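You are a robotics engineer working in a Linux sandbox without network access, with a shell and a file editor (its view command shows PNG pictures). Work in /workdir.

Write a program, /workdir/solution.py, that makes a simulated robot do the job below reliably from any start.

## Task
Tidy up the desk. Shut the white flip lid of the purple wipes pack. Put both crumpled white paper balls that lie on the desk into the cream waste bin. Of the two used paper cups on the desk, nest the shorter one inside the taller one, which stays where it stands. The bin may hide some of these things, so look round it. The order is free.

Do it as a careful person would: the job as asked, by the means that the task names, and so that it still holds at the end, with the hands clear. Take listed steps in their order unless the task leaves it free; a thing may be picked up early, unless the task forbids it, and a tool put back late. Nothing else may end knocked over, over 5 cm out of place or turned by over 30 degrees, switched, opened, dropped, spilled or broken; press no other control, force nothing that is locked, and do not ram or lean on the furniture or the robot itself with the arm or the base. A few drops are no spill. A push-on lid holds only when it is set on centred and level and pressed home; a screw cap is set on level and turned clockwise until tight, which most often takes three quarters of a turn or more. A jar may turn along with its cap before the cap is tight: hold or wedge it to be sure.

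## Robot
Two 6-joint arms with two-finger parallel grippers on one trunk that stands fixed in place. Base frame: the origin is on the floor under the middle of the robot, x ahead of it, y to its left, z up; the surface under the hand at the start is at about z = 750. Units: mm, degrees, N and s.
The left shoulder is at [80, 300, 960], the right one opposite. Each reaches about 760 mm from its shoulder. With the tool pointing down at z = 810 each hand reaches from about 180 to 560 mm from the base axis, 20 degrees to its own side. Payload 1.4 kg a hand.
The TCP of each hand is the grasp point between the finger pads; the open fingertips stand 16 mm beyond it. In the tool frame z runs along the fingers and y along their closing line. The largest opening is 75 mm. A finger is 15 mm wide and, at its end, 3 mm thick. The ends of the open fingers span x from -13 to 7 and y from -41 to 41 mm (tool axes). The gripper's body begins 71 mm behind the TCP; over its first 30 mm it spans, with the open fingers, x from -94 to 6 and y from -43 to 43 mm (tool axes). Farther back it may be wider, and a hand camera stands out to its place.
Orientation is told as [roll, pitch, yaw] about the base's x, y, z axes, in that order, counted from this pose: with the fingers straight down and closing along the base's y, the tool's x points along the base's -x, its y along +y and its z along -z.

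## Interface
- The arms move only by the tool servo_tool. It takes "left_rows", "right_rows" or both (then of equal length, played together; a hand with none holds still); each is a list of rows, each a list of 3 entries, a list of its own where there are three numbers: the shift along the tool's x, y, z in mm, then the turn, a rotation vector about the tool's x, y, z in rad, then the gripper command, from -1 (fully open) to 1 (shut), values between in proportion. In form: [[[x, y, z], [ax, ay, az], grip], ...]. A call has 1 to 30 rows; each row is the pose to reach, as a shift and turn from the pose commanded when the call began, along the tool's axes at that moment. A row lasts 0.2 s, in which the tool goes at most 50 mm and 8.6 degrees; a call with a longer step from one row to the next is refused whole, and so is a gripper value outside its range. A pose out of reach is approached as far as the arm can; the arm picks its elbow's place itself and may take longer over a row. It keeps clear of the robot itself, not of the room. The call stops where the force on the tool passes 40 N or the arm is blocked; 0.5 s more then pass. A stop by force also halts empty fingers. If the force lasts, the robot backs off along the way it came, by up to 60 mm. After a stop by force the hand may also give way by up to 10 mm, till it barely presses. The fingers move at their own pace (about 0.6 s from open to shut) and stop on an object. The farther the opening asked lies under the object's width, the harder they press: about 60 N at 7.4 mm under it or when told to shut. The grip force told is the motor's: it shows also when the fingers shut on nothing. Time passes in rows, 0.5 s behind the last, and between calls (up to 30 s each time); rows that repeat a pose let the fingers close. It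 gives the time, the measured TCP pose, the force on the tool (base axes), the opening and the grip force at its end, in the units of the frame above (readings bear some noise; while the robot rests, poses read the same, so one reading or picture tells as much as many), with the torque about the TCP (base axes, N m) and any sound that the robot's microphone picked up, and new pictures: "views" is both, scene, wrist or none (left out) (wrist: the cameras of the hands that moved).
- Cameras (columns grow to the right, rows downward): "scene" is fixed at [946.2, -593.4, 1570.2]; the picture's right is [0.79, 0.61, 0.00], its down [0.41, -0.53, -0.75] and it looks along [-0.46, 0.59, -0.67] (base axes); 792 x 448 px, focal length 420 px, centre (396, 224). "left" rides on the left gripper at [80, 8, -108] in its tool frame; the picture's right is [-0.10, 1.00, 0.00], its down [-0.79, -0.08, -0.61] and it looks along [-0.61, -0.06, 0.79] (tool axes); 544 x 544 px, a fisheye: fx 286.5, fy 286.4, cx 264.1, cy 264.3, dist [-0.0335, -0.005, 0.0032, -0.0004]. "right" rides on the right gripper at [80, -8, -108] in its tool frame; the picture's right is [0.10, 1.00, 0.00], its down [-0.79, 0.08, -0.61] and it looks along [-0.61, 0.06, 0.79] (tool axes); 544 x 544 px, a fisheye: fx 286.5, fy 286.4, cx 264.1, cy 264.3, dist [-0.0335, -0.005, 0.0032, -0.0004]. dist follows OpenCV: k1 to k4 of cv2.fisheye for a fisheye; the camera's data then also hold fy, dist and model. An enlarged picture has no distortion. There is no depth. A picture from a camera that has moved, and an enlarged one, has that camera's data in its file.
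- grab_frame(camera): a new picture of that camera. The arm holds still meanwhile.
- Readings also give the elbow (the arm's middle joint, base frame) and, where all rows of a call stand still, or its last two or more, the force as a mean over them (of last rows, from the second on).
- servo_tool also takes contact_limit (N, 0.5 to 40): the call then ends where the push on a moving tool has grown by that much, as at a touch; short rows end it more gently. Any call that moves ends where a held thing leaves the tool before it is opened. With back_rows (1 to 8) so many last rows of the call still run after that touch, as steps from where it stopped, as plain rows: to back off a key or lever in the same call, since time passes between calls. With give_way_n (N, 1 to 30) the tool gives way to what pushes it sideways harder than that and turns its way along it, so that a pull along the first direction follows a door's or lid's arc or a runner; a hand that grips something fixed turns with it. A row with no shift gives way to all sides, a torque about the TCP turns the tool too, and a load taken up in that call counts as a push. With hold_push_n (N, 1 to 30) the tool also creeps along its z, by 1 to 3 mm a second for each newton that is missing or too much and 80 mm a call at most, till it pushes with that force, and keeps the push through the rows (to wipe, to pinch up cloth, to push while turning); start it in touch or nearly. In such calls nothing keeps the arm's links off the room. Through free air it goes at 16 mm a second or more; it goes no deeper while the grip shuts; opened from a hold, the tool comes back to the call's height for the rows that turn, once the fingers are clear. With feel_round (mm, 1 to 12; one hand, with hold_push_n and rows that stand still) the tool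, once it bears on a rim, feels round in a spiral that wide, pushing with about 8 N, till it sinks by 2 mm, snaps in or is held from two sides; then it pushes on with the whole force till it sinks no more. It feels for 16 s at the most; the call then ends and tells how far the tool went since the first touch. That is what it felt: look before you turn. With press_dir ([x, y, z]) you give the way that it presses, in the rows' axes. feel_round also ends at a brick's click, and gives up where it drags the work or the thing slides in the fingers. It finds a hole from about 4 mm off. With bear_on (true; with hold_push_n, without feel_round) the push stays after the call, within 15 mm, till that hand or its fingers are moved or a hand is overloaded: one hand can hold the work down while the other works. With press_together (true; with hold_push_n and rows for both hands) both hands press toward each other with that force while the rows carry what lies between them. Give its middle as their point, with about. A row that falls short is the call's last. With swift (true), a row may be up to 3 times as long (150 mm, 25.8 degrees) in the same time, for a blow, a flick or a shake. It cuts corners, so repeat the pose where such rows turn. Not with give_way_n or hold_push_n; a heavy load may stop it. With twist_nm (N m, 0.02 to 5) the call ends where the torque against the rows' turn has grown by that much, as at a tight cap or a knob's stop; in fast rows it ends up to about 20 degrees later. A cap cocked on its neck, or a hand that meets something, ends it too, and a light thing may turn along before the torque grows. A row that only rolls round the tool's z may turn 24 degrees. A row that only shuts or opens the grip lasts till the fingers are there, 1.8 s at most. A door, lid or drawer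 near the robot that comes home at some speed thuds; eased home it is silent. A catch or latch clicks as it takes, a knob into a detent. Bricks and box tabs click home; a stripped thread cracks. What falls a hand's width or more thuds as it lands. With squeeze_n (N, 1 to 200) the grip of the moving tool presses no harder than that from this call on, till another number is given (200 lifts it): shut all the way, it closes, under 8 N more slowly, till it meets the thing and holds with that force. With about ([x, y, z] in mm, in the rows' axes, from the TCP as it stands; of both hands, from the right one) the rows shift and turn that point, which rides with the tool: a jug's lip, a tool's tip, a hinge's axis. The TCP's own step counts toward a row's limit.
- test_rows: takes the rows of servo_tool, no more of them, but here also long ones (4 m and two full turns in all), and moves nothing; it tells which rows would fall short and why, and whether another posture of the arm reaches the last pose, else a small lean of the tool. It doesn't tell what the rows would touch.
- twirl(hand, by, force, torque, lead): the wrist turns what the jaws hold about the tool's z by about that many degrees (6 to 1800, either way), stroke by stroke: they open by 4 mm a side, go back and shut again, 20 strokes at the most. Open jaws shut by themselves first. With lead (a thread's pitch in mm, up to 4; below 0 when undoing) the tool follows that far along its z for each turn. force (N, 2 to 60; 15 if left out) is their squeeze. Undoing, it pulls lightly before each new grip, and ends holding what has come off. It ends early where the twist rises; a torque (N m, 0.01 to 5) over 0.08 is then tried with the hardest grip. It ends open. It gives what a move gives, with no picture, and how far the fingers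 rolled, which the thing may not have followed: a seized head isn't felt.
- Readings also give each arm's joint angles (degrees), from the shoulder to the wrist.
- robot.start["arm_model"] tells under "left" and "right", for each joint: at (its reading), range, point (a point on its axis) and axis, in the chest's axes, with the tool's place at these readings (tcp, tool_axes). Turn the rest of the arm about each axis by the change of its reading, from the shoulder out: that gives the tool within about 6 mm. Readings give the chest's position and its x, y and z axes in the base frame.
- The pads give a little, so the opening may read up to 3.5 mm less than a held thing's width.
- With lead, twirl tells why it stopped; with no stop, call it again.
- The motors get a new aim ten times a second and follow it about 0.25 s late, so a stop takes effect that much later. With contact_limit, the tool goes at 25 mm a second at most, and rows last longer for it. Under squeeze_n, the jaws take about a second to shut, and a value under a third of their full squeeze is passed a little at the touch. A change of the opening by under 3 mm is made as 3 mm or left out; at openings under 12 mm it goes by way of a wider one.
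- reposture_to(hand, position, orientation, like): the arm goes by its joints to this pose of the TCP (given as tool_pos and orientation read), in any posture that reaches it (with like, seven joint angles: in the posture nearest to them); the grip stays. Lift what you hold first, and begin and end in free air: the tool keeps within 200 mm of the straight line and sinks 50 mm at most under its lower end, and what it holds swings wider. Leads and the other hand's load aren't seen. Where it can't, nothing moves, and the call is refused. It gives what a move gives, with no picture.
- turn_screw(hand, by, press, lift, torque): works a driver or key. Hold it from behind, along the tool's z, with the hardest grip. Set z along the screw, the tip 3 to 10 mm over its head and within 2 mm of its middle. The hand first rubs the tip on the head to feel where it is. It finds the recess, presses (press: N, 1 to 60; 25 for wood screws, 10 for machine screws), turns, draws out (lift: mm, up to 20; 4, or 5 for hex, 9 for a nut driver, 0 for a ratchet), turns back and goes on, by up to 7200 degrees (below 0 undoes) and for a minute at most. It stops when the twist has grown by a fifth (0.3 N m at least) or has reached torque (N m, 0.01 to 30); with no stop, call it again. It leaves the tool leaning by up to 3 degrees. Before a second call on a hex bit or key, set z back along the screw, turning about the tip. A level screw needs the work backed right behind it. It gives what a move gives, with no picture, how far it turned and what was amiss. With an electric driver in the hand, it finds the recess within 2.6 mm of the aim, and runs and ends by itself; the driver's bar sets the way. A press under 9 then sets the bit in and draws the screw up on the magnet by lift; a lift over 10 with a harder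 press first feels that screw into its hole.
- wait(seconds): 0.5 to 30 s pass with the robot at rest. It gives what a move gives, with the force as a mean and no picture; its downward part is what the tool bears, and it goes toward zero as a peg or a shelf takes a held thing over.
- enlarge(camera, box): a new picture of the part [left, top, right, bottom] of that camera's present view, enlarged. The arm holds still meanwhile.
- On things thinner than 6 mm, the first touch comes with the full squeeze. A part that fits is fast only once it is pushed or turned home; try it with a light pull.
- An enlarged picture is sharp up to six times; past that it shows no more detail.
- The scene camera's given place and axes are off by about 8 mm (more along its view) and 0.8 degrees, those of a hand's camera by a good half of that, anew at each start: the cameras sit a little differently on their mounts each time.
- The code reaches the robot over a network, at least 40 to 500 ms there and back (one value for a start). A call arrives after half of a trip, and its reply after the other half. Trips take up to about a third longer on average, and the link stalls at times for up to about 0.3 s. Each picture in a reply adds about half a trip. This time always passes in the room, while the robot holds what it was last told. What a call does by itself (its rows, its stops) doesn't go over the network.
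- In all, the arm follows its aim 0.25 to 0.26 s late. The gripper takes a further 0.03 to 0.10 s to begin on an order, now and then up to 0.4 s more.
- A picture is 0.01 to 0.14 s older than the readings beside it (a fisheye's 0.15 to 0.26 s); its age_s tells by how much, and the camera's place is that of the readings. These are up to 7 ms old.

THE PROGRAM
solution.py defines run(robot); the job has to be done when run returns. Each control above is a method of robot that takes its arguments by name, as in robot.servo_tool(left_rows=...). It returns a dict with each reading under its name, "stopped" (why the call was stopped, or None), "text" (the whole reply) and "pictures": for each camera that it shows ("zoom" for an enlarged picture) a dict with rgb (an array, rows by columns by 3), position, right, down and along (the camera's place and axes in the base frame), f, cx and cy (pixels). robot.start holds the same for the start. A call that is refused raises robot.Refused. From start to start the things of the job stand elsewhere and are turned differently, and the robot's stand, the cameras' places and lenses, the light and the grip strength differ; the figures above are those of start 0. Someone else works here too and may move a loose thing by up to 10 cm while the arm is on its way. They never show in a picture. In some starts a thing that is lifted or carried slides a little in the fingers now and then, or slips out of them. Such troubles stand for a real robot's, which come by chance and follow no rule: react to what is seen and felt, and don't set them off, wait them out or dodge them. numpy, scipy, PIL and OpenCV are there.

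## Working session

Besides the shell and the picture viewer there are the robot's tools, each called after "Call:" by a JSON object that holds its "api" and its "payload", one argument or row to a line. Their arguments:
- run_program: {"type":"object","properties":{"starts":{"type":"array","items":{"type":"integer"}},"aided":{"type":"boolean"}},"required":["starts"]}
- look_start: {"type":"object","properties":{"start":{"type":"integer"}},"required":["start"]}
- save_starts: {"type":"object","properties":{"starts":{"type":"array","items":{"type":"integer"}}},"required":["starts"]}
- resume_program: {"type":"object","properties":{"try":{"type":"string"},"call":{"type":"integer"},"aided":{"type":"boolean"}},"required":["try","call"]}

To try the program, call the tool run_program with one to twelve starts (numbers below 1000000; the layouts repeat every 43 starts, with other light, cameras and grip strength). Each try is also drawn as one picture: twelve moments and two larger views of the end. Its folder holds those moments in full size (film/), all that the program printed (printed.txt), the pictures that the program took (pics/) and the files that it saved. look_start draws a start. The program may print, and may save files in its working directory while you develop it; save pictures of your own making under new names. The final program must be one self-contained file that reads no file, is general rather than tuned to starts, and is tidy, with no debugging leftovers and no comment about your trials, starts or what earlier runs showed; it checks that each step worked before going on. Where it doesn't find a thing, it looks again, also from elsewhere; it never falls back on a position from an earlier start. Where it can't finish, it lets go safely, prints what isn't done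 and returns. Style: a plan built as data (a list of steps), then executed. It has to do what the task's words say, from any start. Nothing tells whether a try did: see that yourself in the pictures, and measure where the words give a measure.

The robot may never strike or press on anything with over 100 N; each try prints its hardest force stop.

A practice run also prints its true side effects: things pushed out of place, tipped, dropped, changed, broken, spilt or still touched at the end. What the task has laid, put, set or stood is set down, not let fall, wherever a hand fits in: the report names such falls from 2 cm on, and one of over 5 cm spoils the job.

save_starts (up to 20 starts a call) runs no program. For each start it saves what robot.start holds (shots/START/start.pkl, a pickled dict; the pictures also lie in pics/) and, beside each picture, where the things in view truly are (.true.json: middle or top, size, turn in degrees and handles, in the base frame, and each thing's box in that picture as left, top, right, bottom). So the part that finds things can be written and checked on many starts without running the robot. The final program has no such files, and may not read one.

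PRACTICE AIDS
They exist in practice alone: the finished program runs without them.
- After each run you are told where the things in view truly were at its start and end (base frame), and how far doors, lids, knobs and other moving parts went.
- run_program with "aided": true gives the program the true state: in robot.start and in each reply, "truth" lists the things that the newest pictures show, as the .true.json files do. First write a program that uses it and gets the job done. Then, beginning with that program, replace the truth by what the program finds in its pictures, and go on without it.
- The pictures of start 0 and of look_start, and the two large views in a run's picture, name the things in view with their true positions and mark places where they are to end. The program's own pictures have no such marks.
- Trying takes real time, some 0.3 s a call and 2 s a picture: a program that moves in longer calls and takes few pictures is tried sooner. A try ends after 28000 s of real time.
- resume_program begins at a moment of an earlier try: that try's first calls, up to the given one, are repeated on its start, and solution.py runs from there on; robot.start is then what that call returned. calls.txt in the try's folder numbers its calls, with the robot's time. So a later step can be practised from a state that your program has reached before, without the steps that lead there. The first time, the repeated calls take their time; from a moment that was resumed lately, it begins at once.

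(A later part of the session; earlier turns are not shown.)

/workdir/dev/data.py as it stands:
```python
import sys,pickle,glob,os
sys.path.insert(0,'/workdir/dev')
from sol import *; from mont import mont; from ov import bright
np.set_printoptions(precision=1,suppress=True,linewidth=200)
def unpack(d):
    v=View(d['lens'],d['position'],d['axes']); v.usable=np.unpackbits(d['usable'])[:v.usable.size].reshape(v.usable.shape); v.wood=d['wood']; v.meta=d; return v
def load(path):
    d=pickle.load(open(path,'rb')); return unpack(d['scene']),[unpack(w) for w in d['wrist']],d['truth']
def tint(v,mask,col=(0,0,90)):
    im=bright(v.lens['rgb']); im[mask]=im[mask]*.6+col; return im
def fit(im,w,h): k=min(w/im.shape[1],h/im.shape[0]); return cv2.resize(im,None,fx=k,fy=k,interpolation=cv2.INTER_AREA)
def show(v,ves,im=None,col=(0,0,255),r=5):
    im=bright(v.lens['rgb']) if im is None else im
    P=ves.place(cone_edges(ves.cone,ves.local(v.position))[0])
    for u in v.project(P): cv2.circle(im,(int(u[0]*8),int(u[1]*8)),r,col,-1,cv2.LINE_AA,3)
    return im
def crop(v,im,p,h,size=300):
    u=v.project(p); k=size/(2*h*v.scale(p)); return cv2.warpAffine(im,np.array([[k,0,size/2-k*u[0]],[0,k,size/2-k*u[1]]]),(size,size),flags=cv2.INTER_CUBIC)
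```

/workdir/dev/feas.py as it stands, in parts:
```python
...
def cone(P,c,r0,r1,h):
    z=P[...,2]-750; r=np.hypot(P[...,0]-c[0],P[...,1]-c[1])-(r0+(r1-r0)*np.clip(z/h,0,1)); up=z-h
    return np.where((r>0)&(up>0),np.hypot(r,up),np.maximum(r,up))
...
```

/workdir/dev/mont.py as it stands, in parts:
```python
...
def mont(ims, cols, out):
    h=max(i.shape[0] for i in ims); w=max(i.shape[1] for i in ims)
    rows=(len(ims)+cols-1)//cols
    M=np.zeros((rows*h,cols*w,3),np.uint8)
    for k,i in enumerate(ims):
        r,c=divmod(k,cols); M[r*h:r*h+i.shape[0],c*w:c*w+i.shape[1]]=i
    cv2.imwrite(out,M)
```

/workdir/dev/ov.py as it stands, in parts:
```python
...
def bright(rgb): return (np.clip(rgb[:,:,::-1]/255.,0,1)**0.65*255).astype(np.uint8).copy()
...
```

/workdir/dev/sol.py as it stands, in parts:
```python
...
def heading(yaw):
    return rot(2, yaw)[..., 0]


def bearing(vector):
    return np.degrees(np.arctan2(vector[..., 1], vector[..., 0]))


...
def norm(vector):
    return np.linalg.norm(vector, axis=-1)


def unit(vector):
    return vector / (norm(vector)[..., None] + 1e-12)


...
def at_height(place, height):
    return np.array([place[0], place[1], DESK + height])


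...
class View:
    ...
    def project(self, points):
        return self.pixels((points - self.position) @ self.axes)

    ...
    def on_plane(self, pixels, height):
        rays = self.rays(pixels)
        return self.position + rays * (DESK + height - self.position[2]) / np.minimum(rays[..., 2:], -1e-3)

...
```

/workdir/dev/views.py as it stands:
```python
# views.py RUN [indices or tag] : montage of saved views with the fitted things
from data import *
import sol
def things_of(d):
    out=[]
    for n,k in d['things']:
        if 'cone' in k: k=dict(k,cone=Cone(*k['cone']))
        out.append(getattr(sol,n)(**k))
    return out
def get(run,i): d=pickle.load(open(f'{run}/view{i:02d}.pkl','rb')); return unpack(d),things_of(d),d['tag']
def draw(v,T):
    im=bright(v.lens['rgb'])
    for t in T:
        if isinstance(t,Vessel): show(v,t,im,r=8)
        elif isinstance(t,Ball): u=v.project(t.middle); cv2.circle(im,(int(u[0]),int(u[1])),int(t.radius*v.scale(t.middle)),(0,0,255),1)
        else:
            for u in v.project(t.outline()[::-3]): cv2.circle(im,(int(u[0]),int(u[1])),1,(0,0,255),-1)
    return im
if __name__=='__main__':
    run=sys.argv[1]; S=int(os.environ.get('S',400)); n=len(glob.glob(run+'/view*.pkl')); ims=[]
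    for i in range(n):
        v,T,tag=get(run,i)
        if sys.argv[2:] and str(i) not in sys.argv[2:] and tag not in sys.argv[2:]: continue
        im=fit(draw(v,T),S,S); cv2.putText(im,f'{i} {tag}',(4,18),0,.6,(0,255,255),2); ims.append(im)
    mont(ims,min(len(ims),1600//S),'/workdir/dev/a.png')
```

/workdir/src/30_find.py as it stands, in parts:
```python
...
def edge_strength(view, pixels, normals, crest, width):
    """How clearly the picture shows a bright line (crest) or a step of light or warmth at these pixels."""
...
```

View /workdir/dev/a.png

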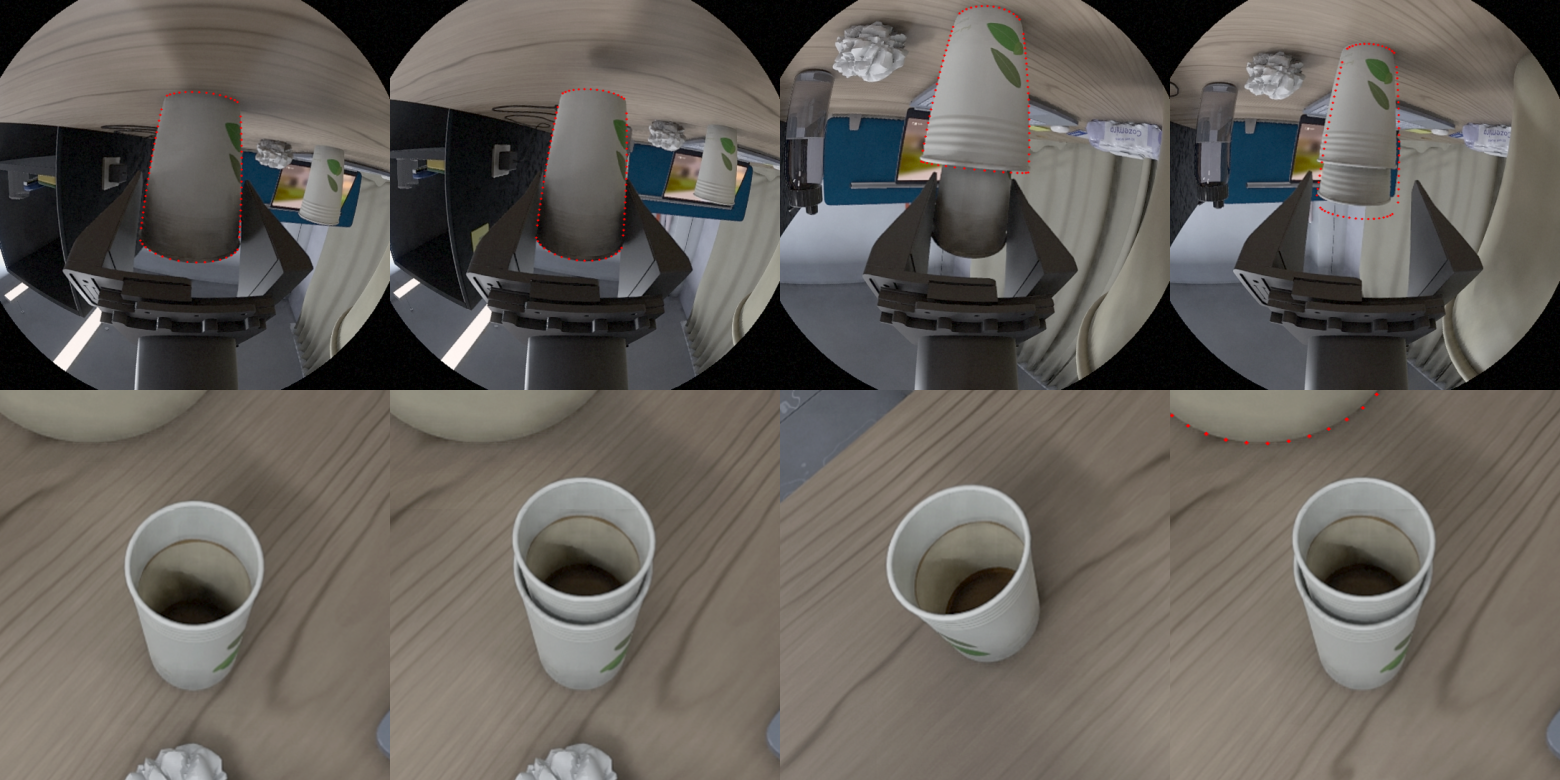

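```bash
cd /workdir; grep -h '^stack' runs/01[678]_*/out.txt runs/021*/out.txt | sed 's/.*\] \[//; s/\]//' | awk -F, '{m=0;k=0;for(i=1;i<=NF;i++)if($i+0>m){m=$i+0;k=i}; printf "%d:%.2f/%.2f ",k,m,$2}'; echo; python3 - <<'E'
L=open('/workdir/runs/021_start30/calls.txt').read().split('\n')
print(' '.join(l.split()[0]+':'+l.split()[1]+l.split()[3][0] for l in L[68:135] if l))
E
cat > solution.py <<'E'
def run(robot):
    s = robot.start
    print({k: s[k] for k in ("right_gripper_width", "right_gripper_force", "right_tool_pos", "right_force")}, s["text"][:200])
E
```

```text
4:0.96/0.59 7:0.90/0.77 5:0.90/0.67 6:0.90/0.70 3:0.65/0.63 2:0.89/0.89 5:0.93/0.29 2:0.80/0.80 5:0.85/0.62 5:0.90/0.61 6:0.73/0.60 6:0.93/0.24 5:0.87/0.61 6:0.89/0.61 6:0.83/0.68 8:0.88/0.74 6:0.91/0.61 4:0.90/0.60 6:0.84/0.62 6:0.95/0.35 5:0.90/0.66 3:0.93/0.65 5:0.93/0.63 6:0.91/0.66 6:0.89/0.61 5:0.91/0.68 3:0.72/0.49 2:0.76/0.76 2:0.82/0.82 3:0.72/0.48 3:0.72/0.49 5:0.93/0.66 6:0.91/0.29 
69:117.7s 70:121.7s 71:121.9g 72:124.0s 73:130.3s 74:130.4e 75:130.7e 76:130.9e 77:131.2e 78:131.4e 79:131.7e 80:131.9e 81:132.2e 82:134.6s 83:138.9s 84:139.0g 85:139.4g 86:141.4s 87:141.6g 88:143.3s 89:143.5g 90:144.9s 91:146.1s 92:147.6s 93:147.7g 94:150.7s 95:152.4s 96:153.4s 97:153.6g 98:157.6s 99:159.2s 100:160.3s 101:160.4g 102:160.9g 103:162.6s 104:162.7g 105:165.1s 106:165.3g 107:166.8s 108:167.0g 109:169.5s 110:169.7g 111:171.8s 112:173.0s 113:174.8s 114:176.2s 115:179.3s 116:179.4g 117:185.0s 118:185.1e 119:185.4e 120:185.6e 121:185.9e 122:186.1e 123:186.4e 124:186.6e 125:186.8e 126:191.9s 127:192.0g 128:195.9s 129:196.0g 130:201.3s 131:201.5g 132:205.7s 133:205.8g 134:211.7s 135:211.9g
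```

Call:
{"api": "resume_program", "payload": {
  "try": "021_start30",
  "call": 94,
  "aided": true
}}

```text
start 30: the program ran to its end; ended at 151 s after 0 calls; force stops 0; side effects: cup near is still touched; picture: runs/022_start30/film.png
truly, at the start (base frame, mm): wipes lid middle [710.0, 204.0, 845.0], turned to 100.0 degrees (shut 0.0, open 150.0); paper ball middle [772.0, -298.0, 773.0]; waste bin middle [503.0, -82.0, 878.0], turned 96.0 degrees; paper ball middle [537.0, 205.0, 768.0]; used paper cup middle [547.0, -411.0, 799.0], turned 98.0 degrees; tall used paper cup middle [710.0, -216.0, 808.0], turned -9.0 degrees; discarded note middle [476.0, -53.0, 754.0], its own corners [[529.0, -63.0, 754.0], [486.0, 0.0, 754.0], [423.0, -43.0, 754.0], [466.0, -105.0, 754.0]], 100% lying open; wet wipe middle [710.0, 170.0, 799.0], its own corners [[642.0, 132.0, 798.0], [643.0, 203.0, 802.0], [778.0, 203.0, 802.0], [777.0, 132.0, 798.0]], 36% lying open; wet wipes pack middle [710.0, 170.0, 781.0], turned -90.0 degrees; charging plug middle [715.0, -469.0, 754.0], turned 90.0 degrees
truly, at the end (base frame, mm): wipes lid middle [710.0, 169.0, 816.0], turned to -0.0 degrees (shut 0.0, open 150.0); paper ball middle [772.0, -298.0, 773.0]; waste bin middle [503.0, -82.0, 878.0], turned 96.0 degrees; paper ball middle [470.0, -52.0, 773.0]; used paper cup middle [547.0, -411.0, 799.0], turned 99.0 degrees; tall used paper cup middle [710.0, -216.0, 808.0], turned -9.0 degrees; charging plug middle [715.0, -469.0, 754.0], turned 90.0 degrees; drinking bottle middle [905.0, -385.0, 845.0], turned -90.0 degrees; charging cable middle [877.0, -578.0, 759.0]; bottle cap middle [905.0, -387.0, 940.0], turned -90.0 degrees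; sponge middle [770.0, -780.0, 866.0]; laptop charger middle [900.0, -668.0, 860.0], turned -180.0 degrees
truly, parts that move: wipes lid turns from 0 (shut) to 150 (open) degrees: 100 at the start, -0 to 100 on the way, -0 at the end; small notebook cover turns from 0 (shut) to 175 (open) degrees: -0 at the start, -0 to -0 on the way, -0 at the end; earbud case lid turns from 0 (shut) to 105 (open) degrees: -0 at the start, -0 to -0 on the way, -0 at the end; forward arrow key slides from 0 (shut) to 1 (open) mm: -0 at the start, -0 to -0 on the way, -0 at the end; down arrow key slides from 0 (shut) to 1 (open) mm: -0 at the start, -0 to -0 on the way, -0 at the end; end key slides from 0 (shut) to 1 (open) mm: -0 at the start, -0 to -0 on the way, -0 at the end; ctrl key slides from 0 (shut) to 1 (open) mm: -0 at the start, -0 to -0 on the way, -0 at the end; fn key slides from 0 (shut) to 1 (open) mm: -0 at the start, -0 to -0 on the way, -0 at the end
{'right_gripper_width': 59.8, 'right_gripper_force': 3.6, 'right_tool_pos': [542.3, -407.9, 809.0], 'right_force': [1.0, 0.0, 0.2]} time: 150.7
left_tool_pos: [242.7, 360.1, 950.9]
left_orientation: [1.0, -5.6, 19.7]
left_force: [1.8, -0.7, 0.0]
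left_mean force: [2.24, -0.21, 0.78]
left_wrist_torque: [0.01, -0.06, 0.03]
left_gripp
```

Call:
{"api": "resume_program", "payload": {
  "try": "021_start30",
  "call": 109,
  "aided": false
}}

```text
start 30: the program ran to its end; ended at 169 s after 0 calls; force stops 0; side effects: cup near is still touched; picture: runs/023_start30/film.png
truly, at the start (base frame, mm): wipes lid middle [710.0, 204.0, 845.0], turned to 100.0 degrees (shut 0.0, open 150.0); paper ball middle [772.0, -298.0, 773.0]; waste bin middle [503.0, -82.0, 878.0], turned 96.0 degrees; paper ball middle [537.0, 205.0, 768.0]; used paper cup middle [547.0, -411.0, 799.0], turned 98.0 degrees; tall used paper cup middle [710.0, -216.0, 808.0], turned -9.0 degrees; discarded note middle [476.0, -53.0, 754.0], its own corners [[529.0, -63.0, 754.0], [486.0, 0.0, 754.0], [423.0, -43.0, 754.0], [466.0, -105.0, 754.0]], 100% lying open; wet wipe middle [710.0, 170.0, 799.0], its own corners [[642.0, 132.0, 798.0], [643.0, 203.0, 802.0], [778.0, 203.0, 802.0], [777.0, 132.0, 798.0]], 36% lying open; wet wipes pack middle [710.0, 170.0, 781.0], turned -90.0 degrees; charging plug middle [715.0, -469.0, 754.0], turned 90.0 degrees
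truly, at the end (base frame, mm): wipes lid middle [710.0, 169.0, 816.0], turned to -0.0 degrees (shut 0.0, open 150.0); paper ball middle [772.0, -298.0, 773.0]; waste bin middle [503.0, -82.0, 878.0], turned 96.0 degrees; paper ball middle [470.0, -52.0, 773.0]; used paper cup middle [709.0, -215.0, 870.0], turned 139.0 degrees; tall used paper cup middle [710.0, -216.0, 808.0], turned -9.0 degrees; forward arrow key middle [921.0, -170.0, 766.0], slid to -0.0 (shut 0.0, open 1.0); down arrow key middle [921.0, -151.0, 766.0], slid to -0.0 (shut 0.0, open 1.0); up arrow key middle [921.0, -132.0, 766.0], slid to -0.0 (shut 0.0, open 1.0); bottle cap middle [905.0, -387.0, 940.0], turned -90.0 degrees; drinking bottle middle [905.0, -385.0, 845.0], turned -90.0 degrees; end key middle [939.0, -171.0, 766.0], slid to -0.0 (shut 0.0, open 1.0); back arrow key middle [920.0, -113.0, 766.0], slid to -0.0 (shut 0.0, open 1.0); second shift key middle [939.0, -140.0, 766.0], slid to -0.0 (shut 0.0, open 1.0); second alt key middle [920.0, -93.0, 766.0], slid to -0.0 (shut 0.0, open 1.0); click pad middle [868.0, -26.0, 766.0], slid to -0.0 (shut 0.0, open 1.0)
truly, parts that move: wipes lid turns from 0 (shut) to 150 (open) degrees: 100 at the start, -0 to 100 on the way, -0 at the end; forward arrow key slides from 0 (shut) to 1 (open) mm: -0 at the start, -0 to -0 on the way, -0 at the end; down arrow key slides from 0 (shut) to 1 (open) mm: -0 at the start, -0 to -0 on the way, -0 at the end; up arrow key slides from 0 (shut) to 1 (open) mm: -0 at the start, -0 to -0 on the way, -0 at the end; end key slides from 0 (shut) to 1 (open) mm: -0 at the start, -0 to -0 on the way, -0 at the end; back arrow key slides from 0 (shut) to 1 (open) mm: -0 at the start, -0 to -0 on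 the way, -0 at the end; second shift key slides from 0 (shut) to 1 (open) mm: -0 at the start, -0 to -0 on the way, -0 at the end; second alt key slides from 0 (shut) to 1 (open) mm: -0 at the start, -0 to -0 on the way, -0 at the end
{'right_gripper_width': 59.8, 'right_gripper_force': 3.3, 'right_tool_pos': [705.2, -216.6, 880.8], 'right_force': [0.0, -1.4, 2.0]} time: 169.0
left_tool_pos: [242.1, 360.1, 950.7]
left_orientation: [1.0, -5.5, 19.8]
left_force: [1.4, -0.6, -0.3]
left_wrist_torque: [0.03, -0.05, 0.04]
left_gripper_width: 74.9
left_gripper_force: 0
```

Call:
{"api": "resume_program", "payload": {
  "try": "021_start30",
  "call": 115,
  "aided": true
}}

```text
start 30: the program ran to its end; ended at 178 s after 0 calls; force stops 0; side effects: none; picture: runs/024_start30/film.png
truly, at the start (base frame, mm): wipes lid middle [710.0, 204.0, 845.0], turned to 100.0 degrees (shut 0.0, open 150.0); paper ball middle [772.0, -298.0, 773.0]; waste bin middle [503.0, -82.0, 878.0], turned 96.0 degrees; paper ball middle [537.0, 205.0, 768.0]; used paper cup middle [547.0, -411.0, 799.0], turned 98.0 degrees; tall used paper cup middle [710.0, -216.0, 808.0], turned -9.0 degrees; discarded note middle [476.0, -53.0, 754.0], its own corners [[529.0, -63.0, 754.0], [486.0, 0.0, 754.0], [423.0, -43.0, 754.0], [466.0, -105.0, 754.0]], 100% lying open; wet wipe middle [710.0, 170.0, 799.0], its own corners [[642.0, 132.0, 798.0], [643.0, 203.0, 802.0], [778.0, 203.0, 802.0], [777.0, 132.0, 798.0]], 36% lying open; wet wipes pack middle [710.0, 170.0, 781.0], turned -90.0 degrees; charging plug middle [715.0, -469.0, 754.0], turned 90.0 degrees
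truly, at the end (base frame, mm): wipes lid middle [710.0, 169.0, 816.0], turned to -0.0 degrees (shut 0.0, open 150.0); paper ball middle [772.0, -298.0, 773.0]; waste bin middle [503.0, -82.0, 878.0], turned 96.0 degrees; paper ball middle [470.0, -52.0, 773.0]; used paper cup middle [706.0, -219.0, 849.0], turned 131.0 degrees; tall used paper cup middle [706.0, -219.0, 808.0], turned -19.0 degrees; charging plug middle [715.0, -469.0, 754.0], turned 90.0 degrees; drinking bottle middle [905.0, -385.0, 845.0], turned -90.0 degrees; bottle cap middle [905.0, -387.0, 940.0], turned -90.0 degrees; forward arrow key middle [921.0, -170.0, 766.0], slid to -0.0 (shut 0.0, open 1.0); down arrow key middle [921.0, -151.0, 766.0], slid to -0.0 (shut 0.0, open 1.0); up arrow key middle [921.0, -132.0, 766.0], slid to -0.0 (shut 0.0, open 1.0); end key middle [939.0, -171.0, 766.0], slid to -0.0 (shut 0.0, open 1.0); back arrow key middle [920.0, -113.0, 766.0], slid to -0.0 (shut 0.0, open 1.0); second shift key middle [939.0, -140.0, 766.0], slid to -0.0 (shut 0.0, open 1.0); click pad middle [868.0, -26.0, 766.0], slid to -0.0 (shut 0.0, open 1.0)
truly, parts that move: wipes lid turns from 0 (shut) to 150 (open) degrees: 100 at the start, -0 to 100 on the way, -0 at the end; forward arrow key slides from 0 (shut) to 1 (open) mm: -0 at the start, -0 to -0 on the way, -0 at the end; down arrow key slides from 0 (shut) to 1 (open) mm: -0 at the start, -0 to -0 on the way, -0 at the end; up arrow key slides from 0 (shut) to 1 (open) mm: -0 at the start, -0 to -0 on the way, -0 at the end; end key slides from 0 (shut) to 1 (open) mm: -0 at the start, -0 to -0 on the way, -0 at the end; back arrow key slides from 0 (shut) to 1 (open) mm: -0 at the start, -0 to -0 on the way, -0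 at the end; second shift key slides from 0 (shut) to 1 (open) mm: -0 at the start, -0 to -0 on the way, -0 at the end; second alt key slides from 0 (shut) to 1 (open) mm: -0 at the start, -0 to -0 on the way, -0 at the end
{'right_gripper_width': 74.9, 'right_gripper_force': 0.1, 'right_tool_pos': [655.4, -243.1, 876.7], 'right_force': [6.9, -0.3, -0.4]} time: 177.6
left_tool_pos: [241.9, 360.1, 950.6]
left_orientation: [1.0, -5.5, 19.8]
left_force: [1.3, -0.6, -0.4]
left_wrist_torque: [0.03, -0.04, 0.04]
left_gripper_width: 74.9
left_gripper_force: 0
```

Call:
{"api": "resume_program", "payload": {
  "try": "021_start30",
  "call": 203,
  "aided": true
}}

```text
start 30: the program ran to its end; ended at 343 s after 0 calls; force stops 0; side effects: none; picture: runs/025_start30/film.png
truly, at the start (base frame, mm): wipes lid middle [710.0, 204.0, 845.0], turned to 100.0 degrees (shut 0.0, open 150.0); paper ball middle [772.0, -298.0, 773.0]; waste bin middle [503.0, -82.0, 878.0], turned 96.0 degrees; paper ball middle [537.0, 205.0, 768.0]; used paper cup middle [547.0, -411.0, 799.0], turned 98.0 degrees; tall used paper cup middle [710.0, -216.0, 808.0], turned -9.0 degrees; discarded note middle [476.0, -53.0, 754.0], its own corners [[529.0, -63.0, 754.0], [486.0, 0.0, 754.0], [423.0, -43.0, 754.0], [466.0, -105.0, 754.0]], 100% lying open; wet wipe middle [710.0, 170.0, 799.0], its own corners [[642.0, 132.0, 798.0], [643.0, 203.0, 802.0], [778.0, 203.0, 802.0], [777.0, 132.0, 798.0]], 36% lying open; wet wipes pack middle [710.0, 170.0, 781.0], turned -90.0 degrees; charging plug middle [715.0, -469.0, 754.0], turned 90.0 degrees
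truly, at the end (base frame, mm): wipes lid middle [710.0, 169.0, 816.0], turned to -0.0 degrees (shut 0.0, open 150.0); waste bin middle [503.0, -82.0, 878.0], turned 96.0 degrees; paper ball middle [467.0, -52.0, 773.0]; used paper cup middle [706.0, -219.0, 849.0], turned 131.0 degrees; tall used paper cup middle [706.0, -219.0, 808.0], turned -19.0 degrees
truly, parts that move: wipes lid turns from 0 (shut) to 150 (open) degrees: 100 at the start, -0 to 100 on the way, -0 at the end; forward arrow key slides from 0 (shut) to 1 (open) mm: -0 at the start, -0 to -0 on the way, -0 at the end; down arrow key slides from 0 (shut) to 1 (open) mm: -0 at the start, -0 to -0 on the way, -0 at the end; up arrow key slides from 0 (shut) to 1 (open) mm: -0 at the start, -0 to -0 on the way, -0 at the end; end key slides from 0 (shut) to 1 (open) mm: -0 at the start, -0 to -0 on the way, -0 at the end; back arrow key slides from 0 (shut) to 1 (open) mm: -0 at the start, -0 to -0 on the way, -0 at the end; second shift key slides from 0 (shut) to 1 (open) mm: -0 at the start, -0 to -0 on the way, -0 at the end; click pad slides from 0 (shut) to 1 (open) mm: -0 at the start, -0 to -0 on the way, -0 at the end
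{'right_gripper_width': 74.9, 'right_gripper_force': 0.1, 'right_tool_pos': [255.8, -394.1, 950.8], 'right_force': [2.6, -1.2, 1.2]} 3.41 times; it has an f, cx and cy of its own
```

```bash
cd /workdir; cat > solution.py <<'E'
import numpy as np
def run(robot):
    def show(tag, r):
        T = {t["name"]: t for t in r["truth"]}
        print(tag, r["right_gripper_width"], r["right_gripper_force"], [(T[n]["centre"], T[n].get("turn")) for n in ("used paper cup", "tall used paper cup") if n in T], r["text"].count("sound"))
    w = robot.start["right_gripper_width"]
    for o in (w + 3.2, w + 6.4, w + 9.6, 72.5, 75):
        show(o, robot.servo_tool(right_rows=[[[0, 0, 0], [0, 0, 0], 1 - 2 * o / 75]] * 3, views="wrist"))
    t = np.radians(64)
    for k in range(3):
        show("back", robot.servo_tool(right_rows=[[[8 * np.cos(t), 0, -8 * np.sin(t)], [0, 0, 0], -1]] * 3, views="wrist"))
E
```

```text
(no output)
```

Call:
{"api": "resume_program", "payload": {
  "try": "021_start30",
  "call": 109,
  "aided": true
}}

```text
start 30: the program ran to its end; ended at 180 s after 8 calls; force stops 0; side effects: cup far is still touched; picture: runs/026_start30/film.png
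truly, at the start (base frame, mm): wipes lid middle [710.0, 204.0, 845.0], turned to 100.0 degrees (shut 0.0, open 150.0); paper ball middle [772.0, -298.0, 773.0]; waste bin middle [503.0, -82.0, 878.0], turned 96.0 degrees; paper ball middle [537.0, 205.0, 768.0]; used paper cup middle [547.0, -411.0, 799.0], turned 98.0 degrees; tall used paper cup middle [710.0, -216.0, 808.0], turned -9.0 degrees; discarded note middle [476.0, -53.0, 754.0], its own corners [[529.0, -63.0, 754.0], [486.0, 0.0, 754.0], [423.0, -43.0, 754.0], [466.0, -105.0, 754.0]], 100% lying open; wet wipe middle [710.0, 170.0, 799.0], its own corners [[642.0, 132.0, 798.0], [643.0, 203.0, 802.0], [778.0, 203.0, 802.0], [777.0, 132.0, 798.0]], 36% lying open; wet wipes pack middle [710.0, 170.0, 781.0], turned -90.0 degrees; charging plug middle [715.0, -469.0, 754.0], turned 90.0 degrees
truly, at the end (base frame, mm): wipes lid middle [710.0, 169.0, 816.0], turned to -0.0 degrees (shut 0.0, open 150.0); paper ball middle [772.0, -298.0, 773.0]; waste bin middle [503.0, -82.0, 878.0], turned 96.0 degrees; paper ball middle [470.0, -52.0, 773.0]; used paper cup middle [705.0, -213.0, 849.0], turned 134.0 degrees; tall used paper cup middle [705.0, -213.0, 808.0], turned -15.0 degrees; forward arrow key middle [921.0, -170.0, 766.0], slid to -0.0 (shut 0.0, open 1.0); charging plug middle [715.0, -469.0, 754.0], turned 90.0 degrees; down arrow key middle [921.0, -151.0, 766.0], slid to -0.0 (shut 0.0, open 1.0); up arrow key middle [921.0, -132.0, 766.0], slid to -0.0 (shut 0.0, open 1.0); drinking bottle middle [905.0, -385.0, 845.0], turned -90.0 degrees; end key middle [939.0, -171.0, 766.0], slid to -0.0 (shut 0.0, open 1.0); bottle cap middle [905.0, -387.0, 940.0], turned -90.0 degrees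; back arrow key middle [920.0, -113.0, 766.0], slid to -0.0 (shut 0.0, open 1.0); click pad middle [868.0, -26.0, 766.0], slid to -0.0 (shut 0.0, open 1.0); second shift key middle [939.0, -140.0, 766.0], slid to -0.0 (shut 0.0, open 1.0)
truly, parts that move: wipes lid turns from 0 (shut) to 150 (open) degrees: 100 at the start, -0 to 100 on the way, -0 at the end; forward arrow key slides from 0 (shut) to 1 (open) mm: -0 at the start, -0 to -0 on the way, -0 at the end; down arrow key slides from 0 (shut) to 1 (open) mm: -0 at the start, -0 to -0 on the way, -0 at the end; up arrow key slides from 0 (shut) to 1 (open) mm: -0 at the start, -0 to -0 on the way, -0 at the end; end key slides from 0 (shut) to 1 (open) mm: -0 at the start, -0 to -0 on the way, -0 at the end; back arrow key slides from 0 (shut) to 1 (open) mm: -0 at the start, -0 to -0 on the way, -0 at the end; second shift key slides from 0 (shut) to 1 (open) mm: -0 at the start, -0 to -0 on the way, -0 at the end; second alt key slides from 0 (shut) to 1 (open) mm: -0 at the start, -0 to -0 on the way, -0 at the end
63.0 63.0 2.7 [([709.0, -216.0, 861.0], None), ([710.0, -216.0, 808.0], None)] 0
66.2 66.6 2.0 [([710.0, -215.0, 849.0], None), ([710.0, -216.0, 808.0], None)] 0
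69.39999999999999 69.8 1.3 [([709.0, -215.0, 849.0], None), ([710.0, -216.0, 808.0], None)] 0
72.5 73.1 0.6 [([709.0, -215.0, 849.0], None), ([709.0, -216.0, 808.0], None)] 0
75 73.1 1.2 [([709.0, -215.0, 849.0], None), ([709.0, -215.0, 808.0], None)] 0
back 73.1 0.1 [([707.0, -212.0, 849.0], None), ([708.0, -212.0, 808.0], None)] 0
back 73.1 0.1 [([706.0, -210.0, 849.0], None), ([706.0, -211.0, 808.0], None)] 0
back 73.1 0.0 [([705.0, -213.0, 849.0], None), ([705.0, -213.0, 808.0], None)] 0
```

```bash
cd /workdir/dev; python3 - <<'E'
from views import *
def rim(v,c,h):
    pts=[]
    for a in range(0,360,10):
        r=np.arange(32,43,.1); P=at_height(c,h)+r[:,None]*heading(a); u=v.project(P); n=unit(u[-1]-u[0])
        s=edge_strength(v,u,n[None],np.array(True),np.array(3.)); pts.append(P[s.argmax(),:2])
    pts=np.array(pts)
    f=least_squares(lambda q:(lambda d:norm(d)-q[2]-q[3]*np.cos(2*np.radians(bearing(d)))-q[4]*np.sin(2*np.radians(bearing(d))))(pts-q[:2]),[*c[:2],37,0,0],loss='cauchy',f_scale=.3)
    return f.x
for R in ['../runs/021_start30','../runs/021_start17','../runs/021_start1','../runs/021_start9','../runs/018_start19','../runs/018_start20']:
    n=len(glob.glob(R+'/view*.pkl')); S=[get(R,i) for i in range(n)]; k=[i for i,s in enumerate(S) if s[2]=='stack'][0]
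    v=S[k+1][0]; tall=[t for t in S[0][1] if isinstance(t,Vessel) and t.cone.height==115]
    st=[t for t in S[k+1][1] if isinstance(t,Vessel) and 115<t.cone.height<200]
    c,h=(st[0].foot,st[0].cone.height) if st else (tall[0].foot,146)
    c=v.on_plane(v.project(at_height([691.5,-204.2],138)),h) if not st else c
    print(R[8:],h,np.round(rim(v,c,h),2).tolist())
E
grep -n 'servo_tool\|reposture' ../runs/021_start30/calls.txt | sed -n '60,66p'
```

```text
021_start30 146 [694.31, -205.78, 35.3, 0.69, 0.94]
021_start17 144.0 [714.25, -215.96, 37.18, -0.18, 0.11]
021_start1 148.0 [619.91, -307.63, 36.6, -0.18, -0.07]
021_start9 148.0 [686.71, -276.84, 37.31, 0.03, 0.13]
018_start19 148.0 [762.78, -47.0, 37.42, -0.01, -0.03]
018_start20 144.0 [729.08, -47.44, 37.47, -0.11, 0.07]
112:112 173.0 s servo_tool
113:113 174.8 s servo_tool
114:114 176.2 s servo_tool
115:115 179.3 s servo_tool
117:117 185.0 s servo_tool
126:126 191.9 s servo_tool
128:128 195.9 s servo_tool
```

```bash
cd /workdir/dev; python3 - <<'E'
from views import *
R='../runs/021_start30'; ims=[]
for i in (19,20,22,23,24,25,26):
    v,T,tag=get(R,i); im=bright(v.lens['rgb'])[190:420,150:390].copy(); cv2.putText(im,str(i),(4,18),0,.6,(0,255,255),2); ims.append(cv2.resize(im,None,fx=1.6,fy=1.6))
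R='../runs/021_start17'; n=len(glob.glob(R+'/view*.pkl')); k=[i for i in range(n) if get(R,i)[2]=='stack'][0]
ims.append(cv2.resize(bright(get(R,k)[0].lens['rgb'])[190:420,150:390],None,fx=1.6,fy=1.6))
mont(ims,4,'a.png')
E
ls ../runs/021_start30/film | tr '\n' ' '; sed -n '109,116p' ../runs/021_start30/calls.txt | tr '\n' ';'; echo; for r in 021_start17 021_start1 021_start9 018_start19; do awk '{print $2, $4}' ../runs/$r/calls.txt | awk '{d=$1-p; p=$1; printf "%s%.1f ", substr($2,1,1), d}' | grep -o 'g[0-9.]* s[0-9.]* s[0-9.]* s[0-9.]* s[0-9.]* s[0-9.]* g[0-9.]* s[0-9.]* \(s[0-9.]* \)*e' | tail -1; done
```

```text
00_0s.png 01_25s.png 02_49s.png 03_67s.png 04_91s.png 05_107s.png 06_139s.png 07_167s.png 08_196s.png 09_236s.png 10_298s.png 11_346s.png 109 169.5 s servo_tool;110 169.7 s grab_frame;111 171.8 s servo_tool;112 173.0 s servo_tool;113 174.8 s servo_tool;114 176.2 s servo_tool;115 179.3 s servo_tool;116 179.4 s grab_frame;
g0.2 s1.5 s1.2 s2.4 s1.3 s1.6 g0.2 s4.2 s2.5 s1.8 s6.0 e
g0.2 s1.5 s1.3 s1.3 s1.5 s2.9 g0.2 s4.8 e
g0.3 s1.6 s1.4 s2.0 s1.5 s3.3 g0.3 s5.6 e
g0.1 s1.3 s1.2 s1.2 s1.1 s2.8 g0.0 s6.7 e
```

View /workdir/dev/a.png

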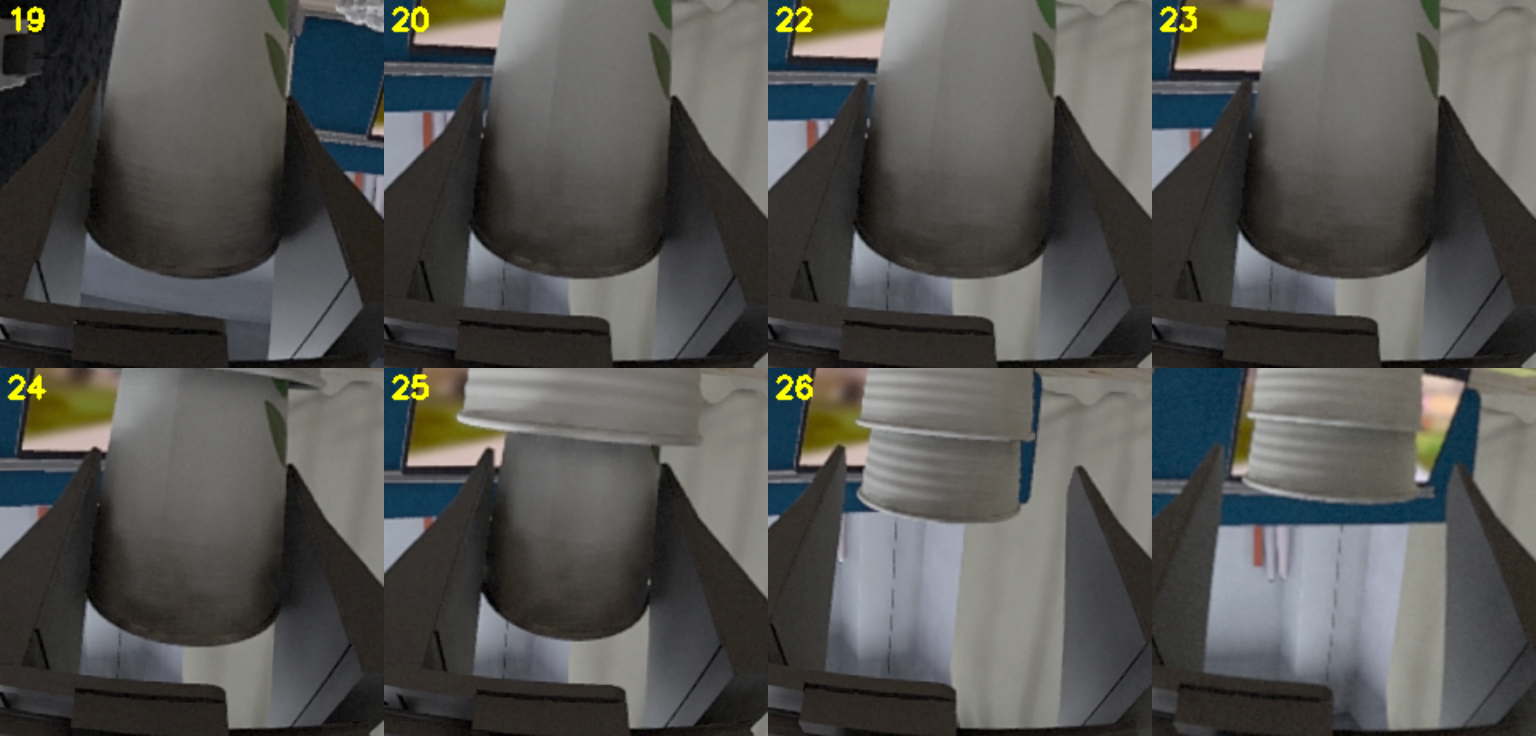

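```bash
cd /workdir; ls; ls src dev | head -100; wc -l src/*; cat dev/build.sh
```

```text
__pycache__
dev
pics
runs
shots
solution.py
src
start0
dev:
a.png
b.png
ba.py
base.py
build.sh
cam.py
chroma.py
data.py
ed.py
feas.py
feas2.py
fing.py
fitmodel.py
kin.py
m0.png
m10.png
mont.py
ov.py
reg.py
reg0.py
sol.py
t1.py
t10.py
t11.py
t12.py
t13.py
t14.py
t15.py
t16.py
t17.py
t18.py
t19.py
t2.py
t20.py
t21.py
t22.py
t23.py
t3.py
t4.py
t5.py
t6.py
t7.py
t8.py
t9.py
t_dims.py
t_find.py
t_plan.py
table.py
tail_armpic.py
tail_drag.py
tail_ident.py
tail_nest.py
tail_survey.py
truth.py
views.py

src:
10_head.py
12_debug.py
15_things.py
20_view.py
30_find.py
40_arm.py
50_plan.py
60_job.py
65_balls.py
70_cups.py
75_lid.py
90_main.py
  104 src/10_head.py
    9 src/12_debug.py
  109 src/15_things.py
  272 src/20_view.py
  288 src/30_find.py
  271 src/40_arm.py
   98 src/50_plan.py
  151 src/60_job.py
  205 src/65_balls.py
  152 src/70_cups.py
   67 src/75_lid.py
   36 src/90_main.py
 1762 total
#!/bin/bash
# build.sh [tail files]: solution.py = src/* + tails ; dev/sol.py = src/* only
cd /workdir; cat src/*.py > dev/sol.py; cat src/*.py "$@" > solution.py; python3 -m py_compile solution.py
```

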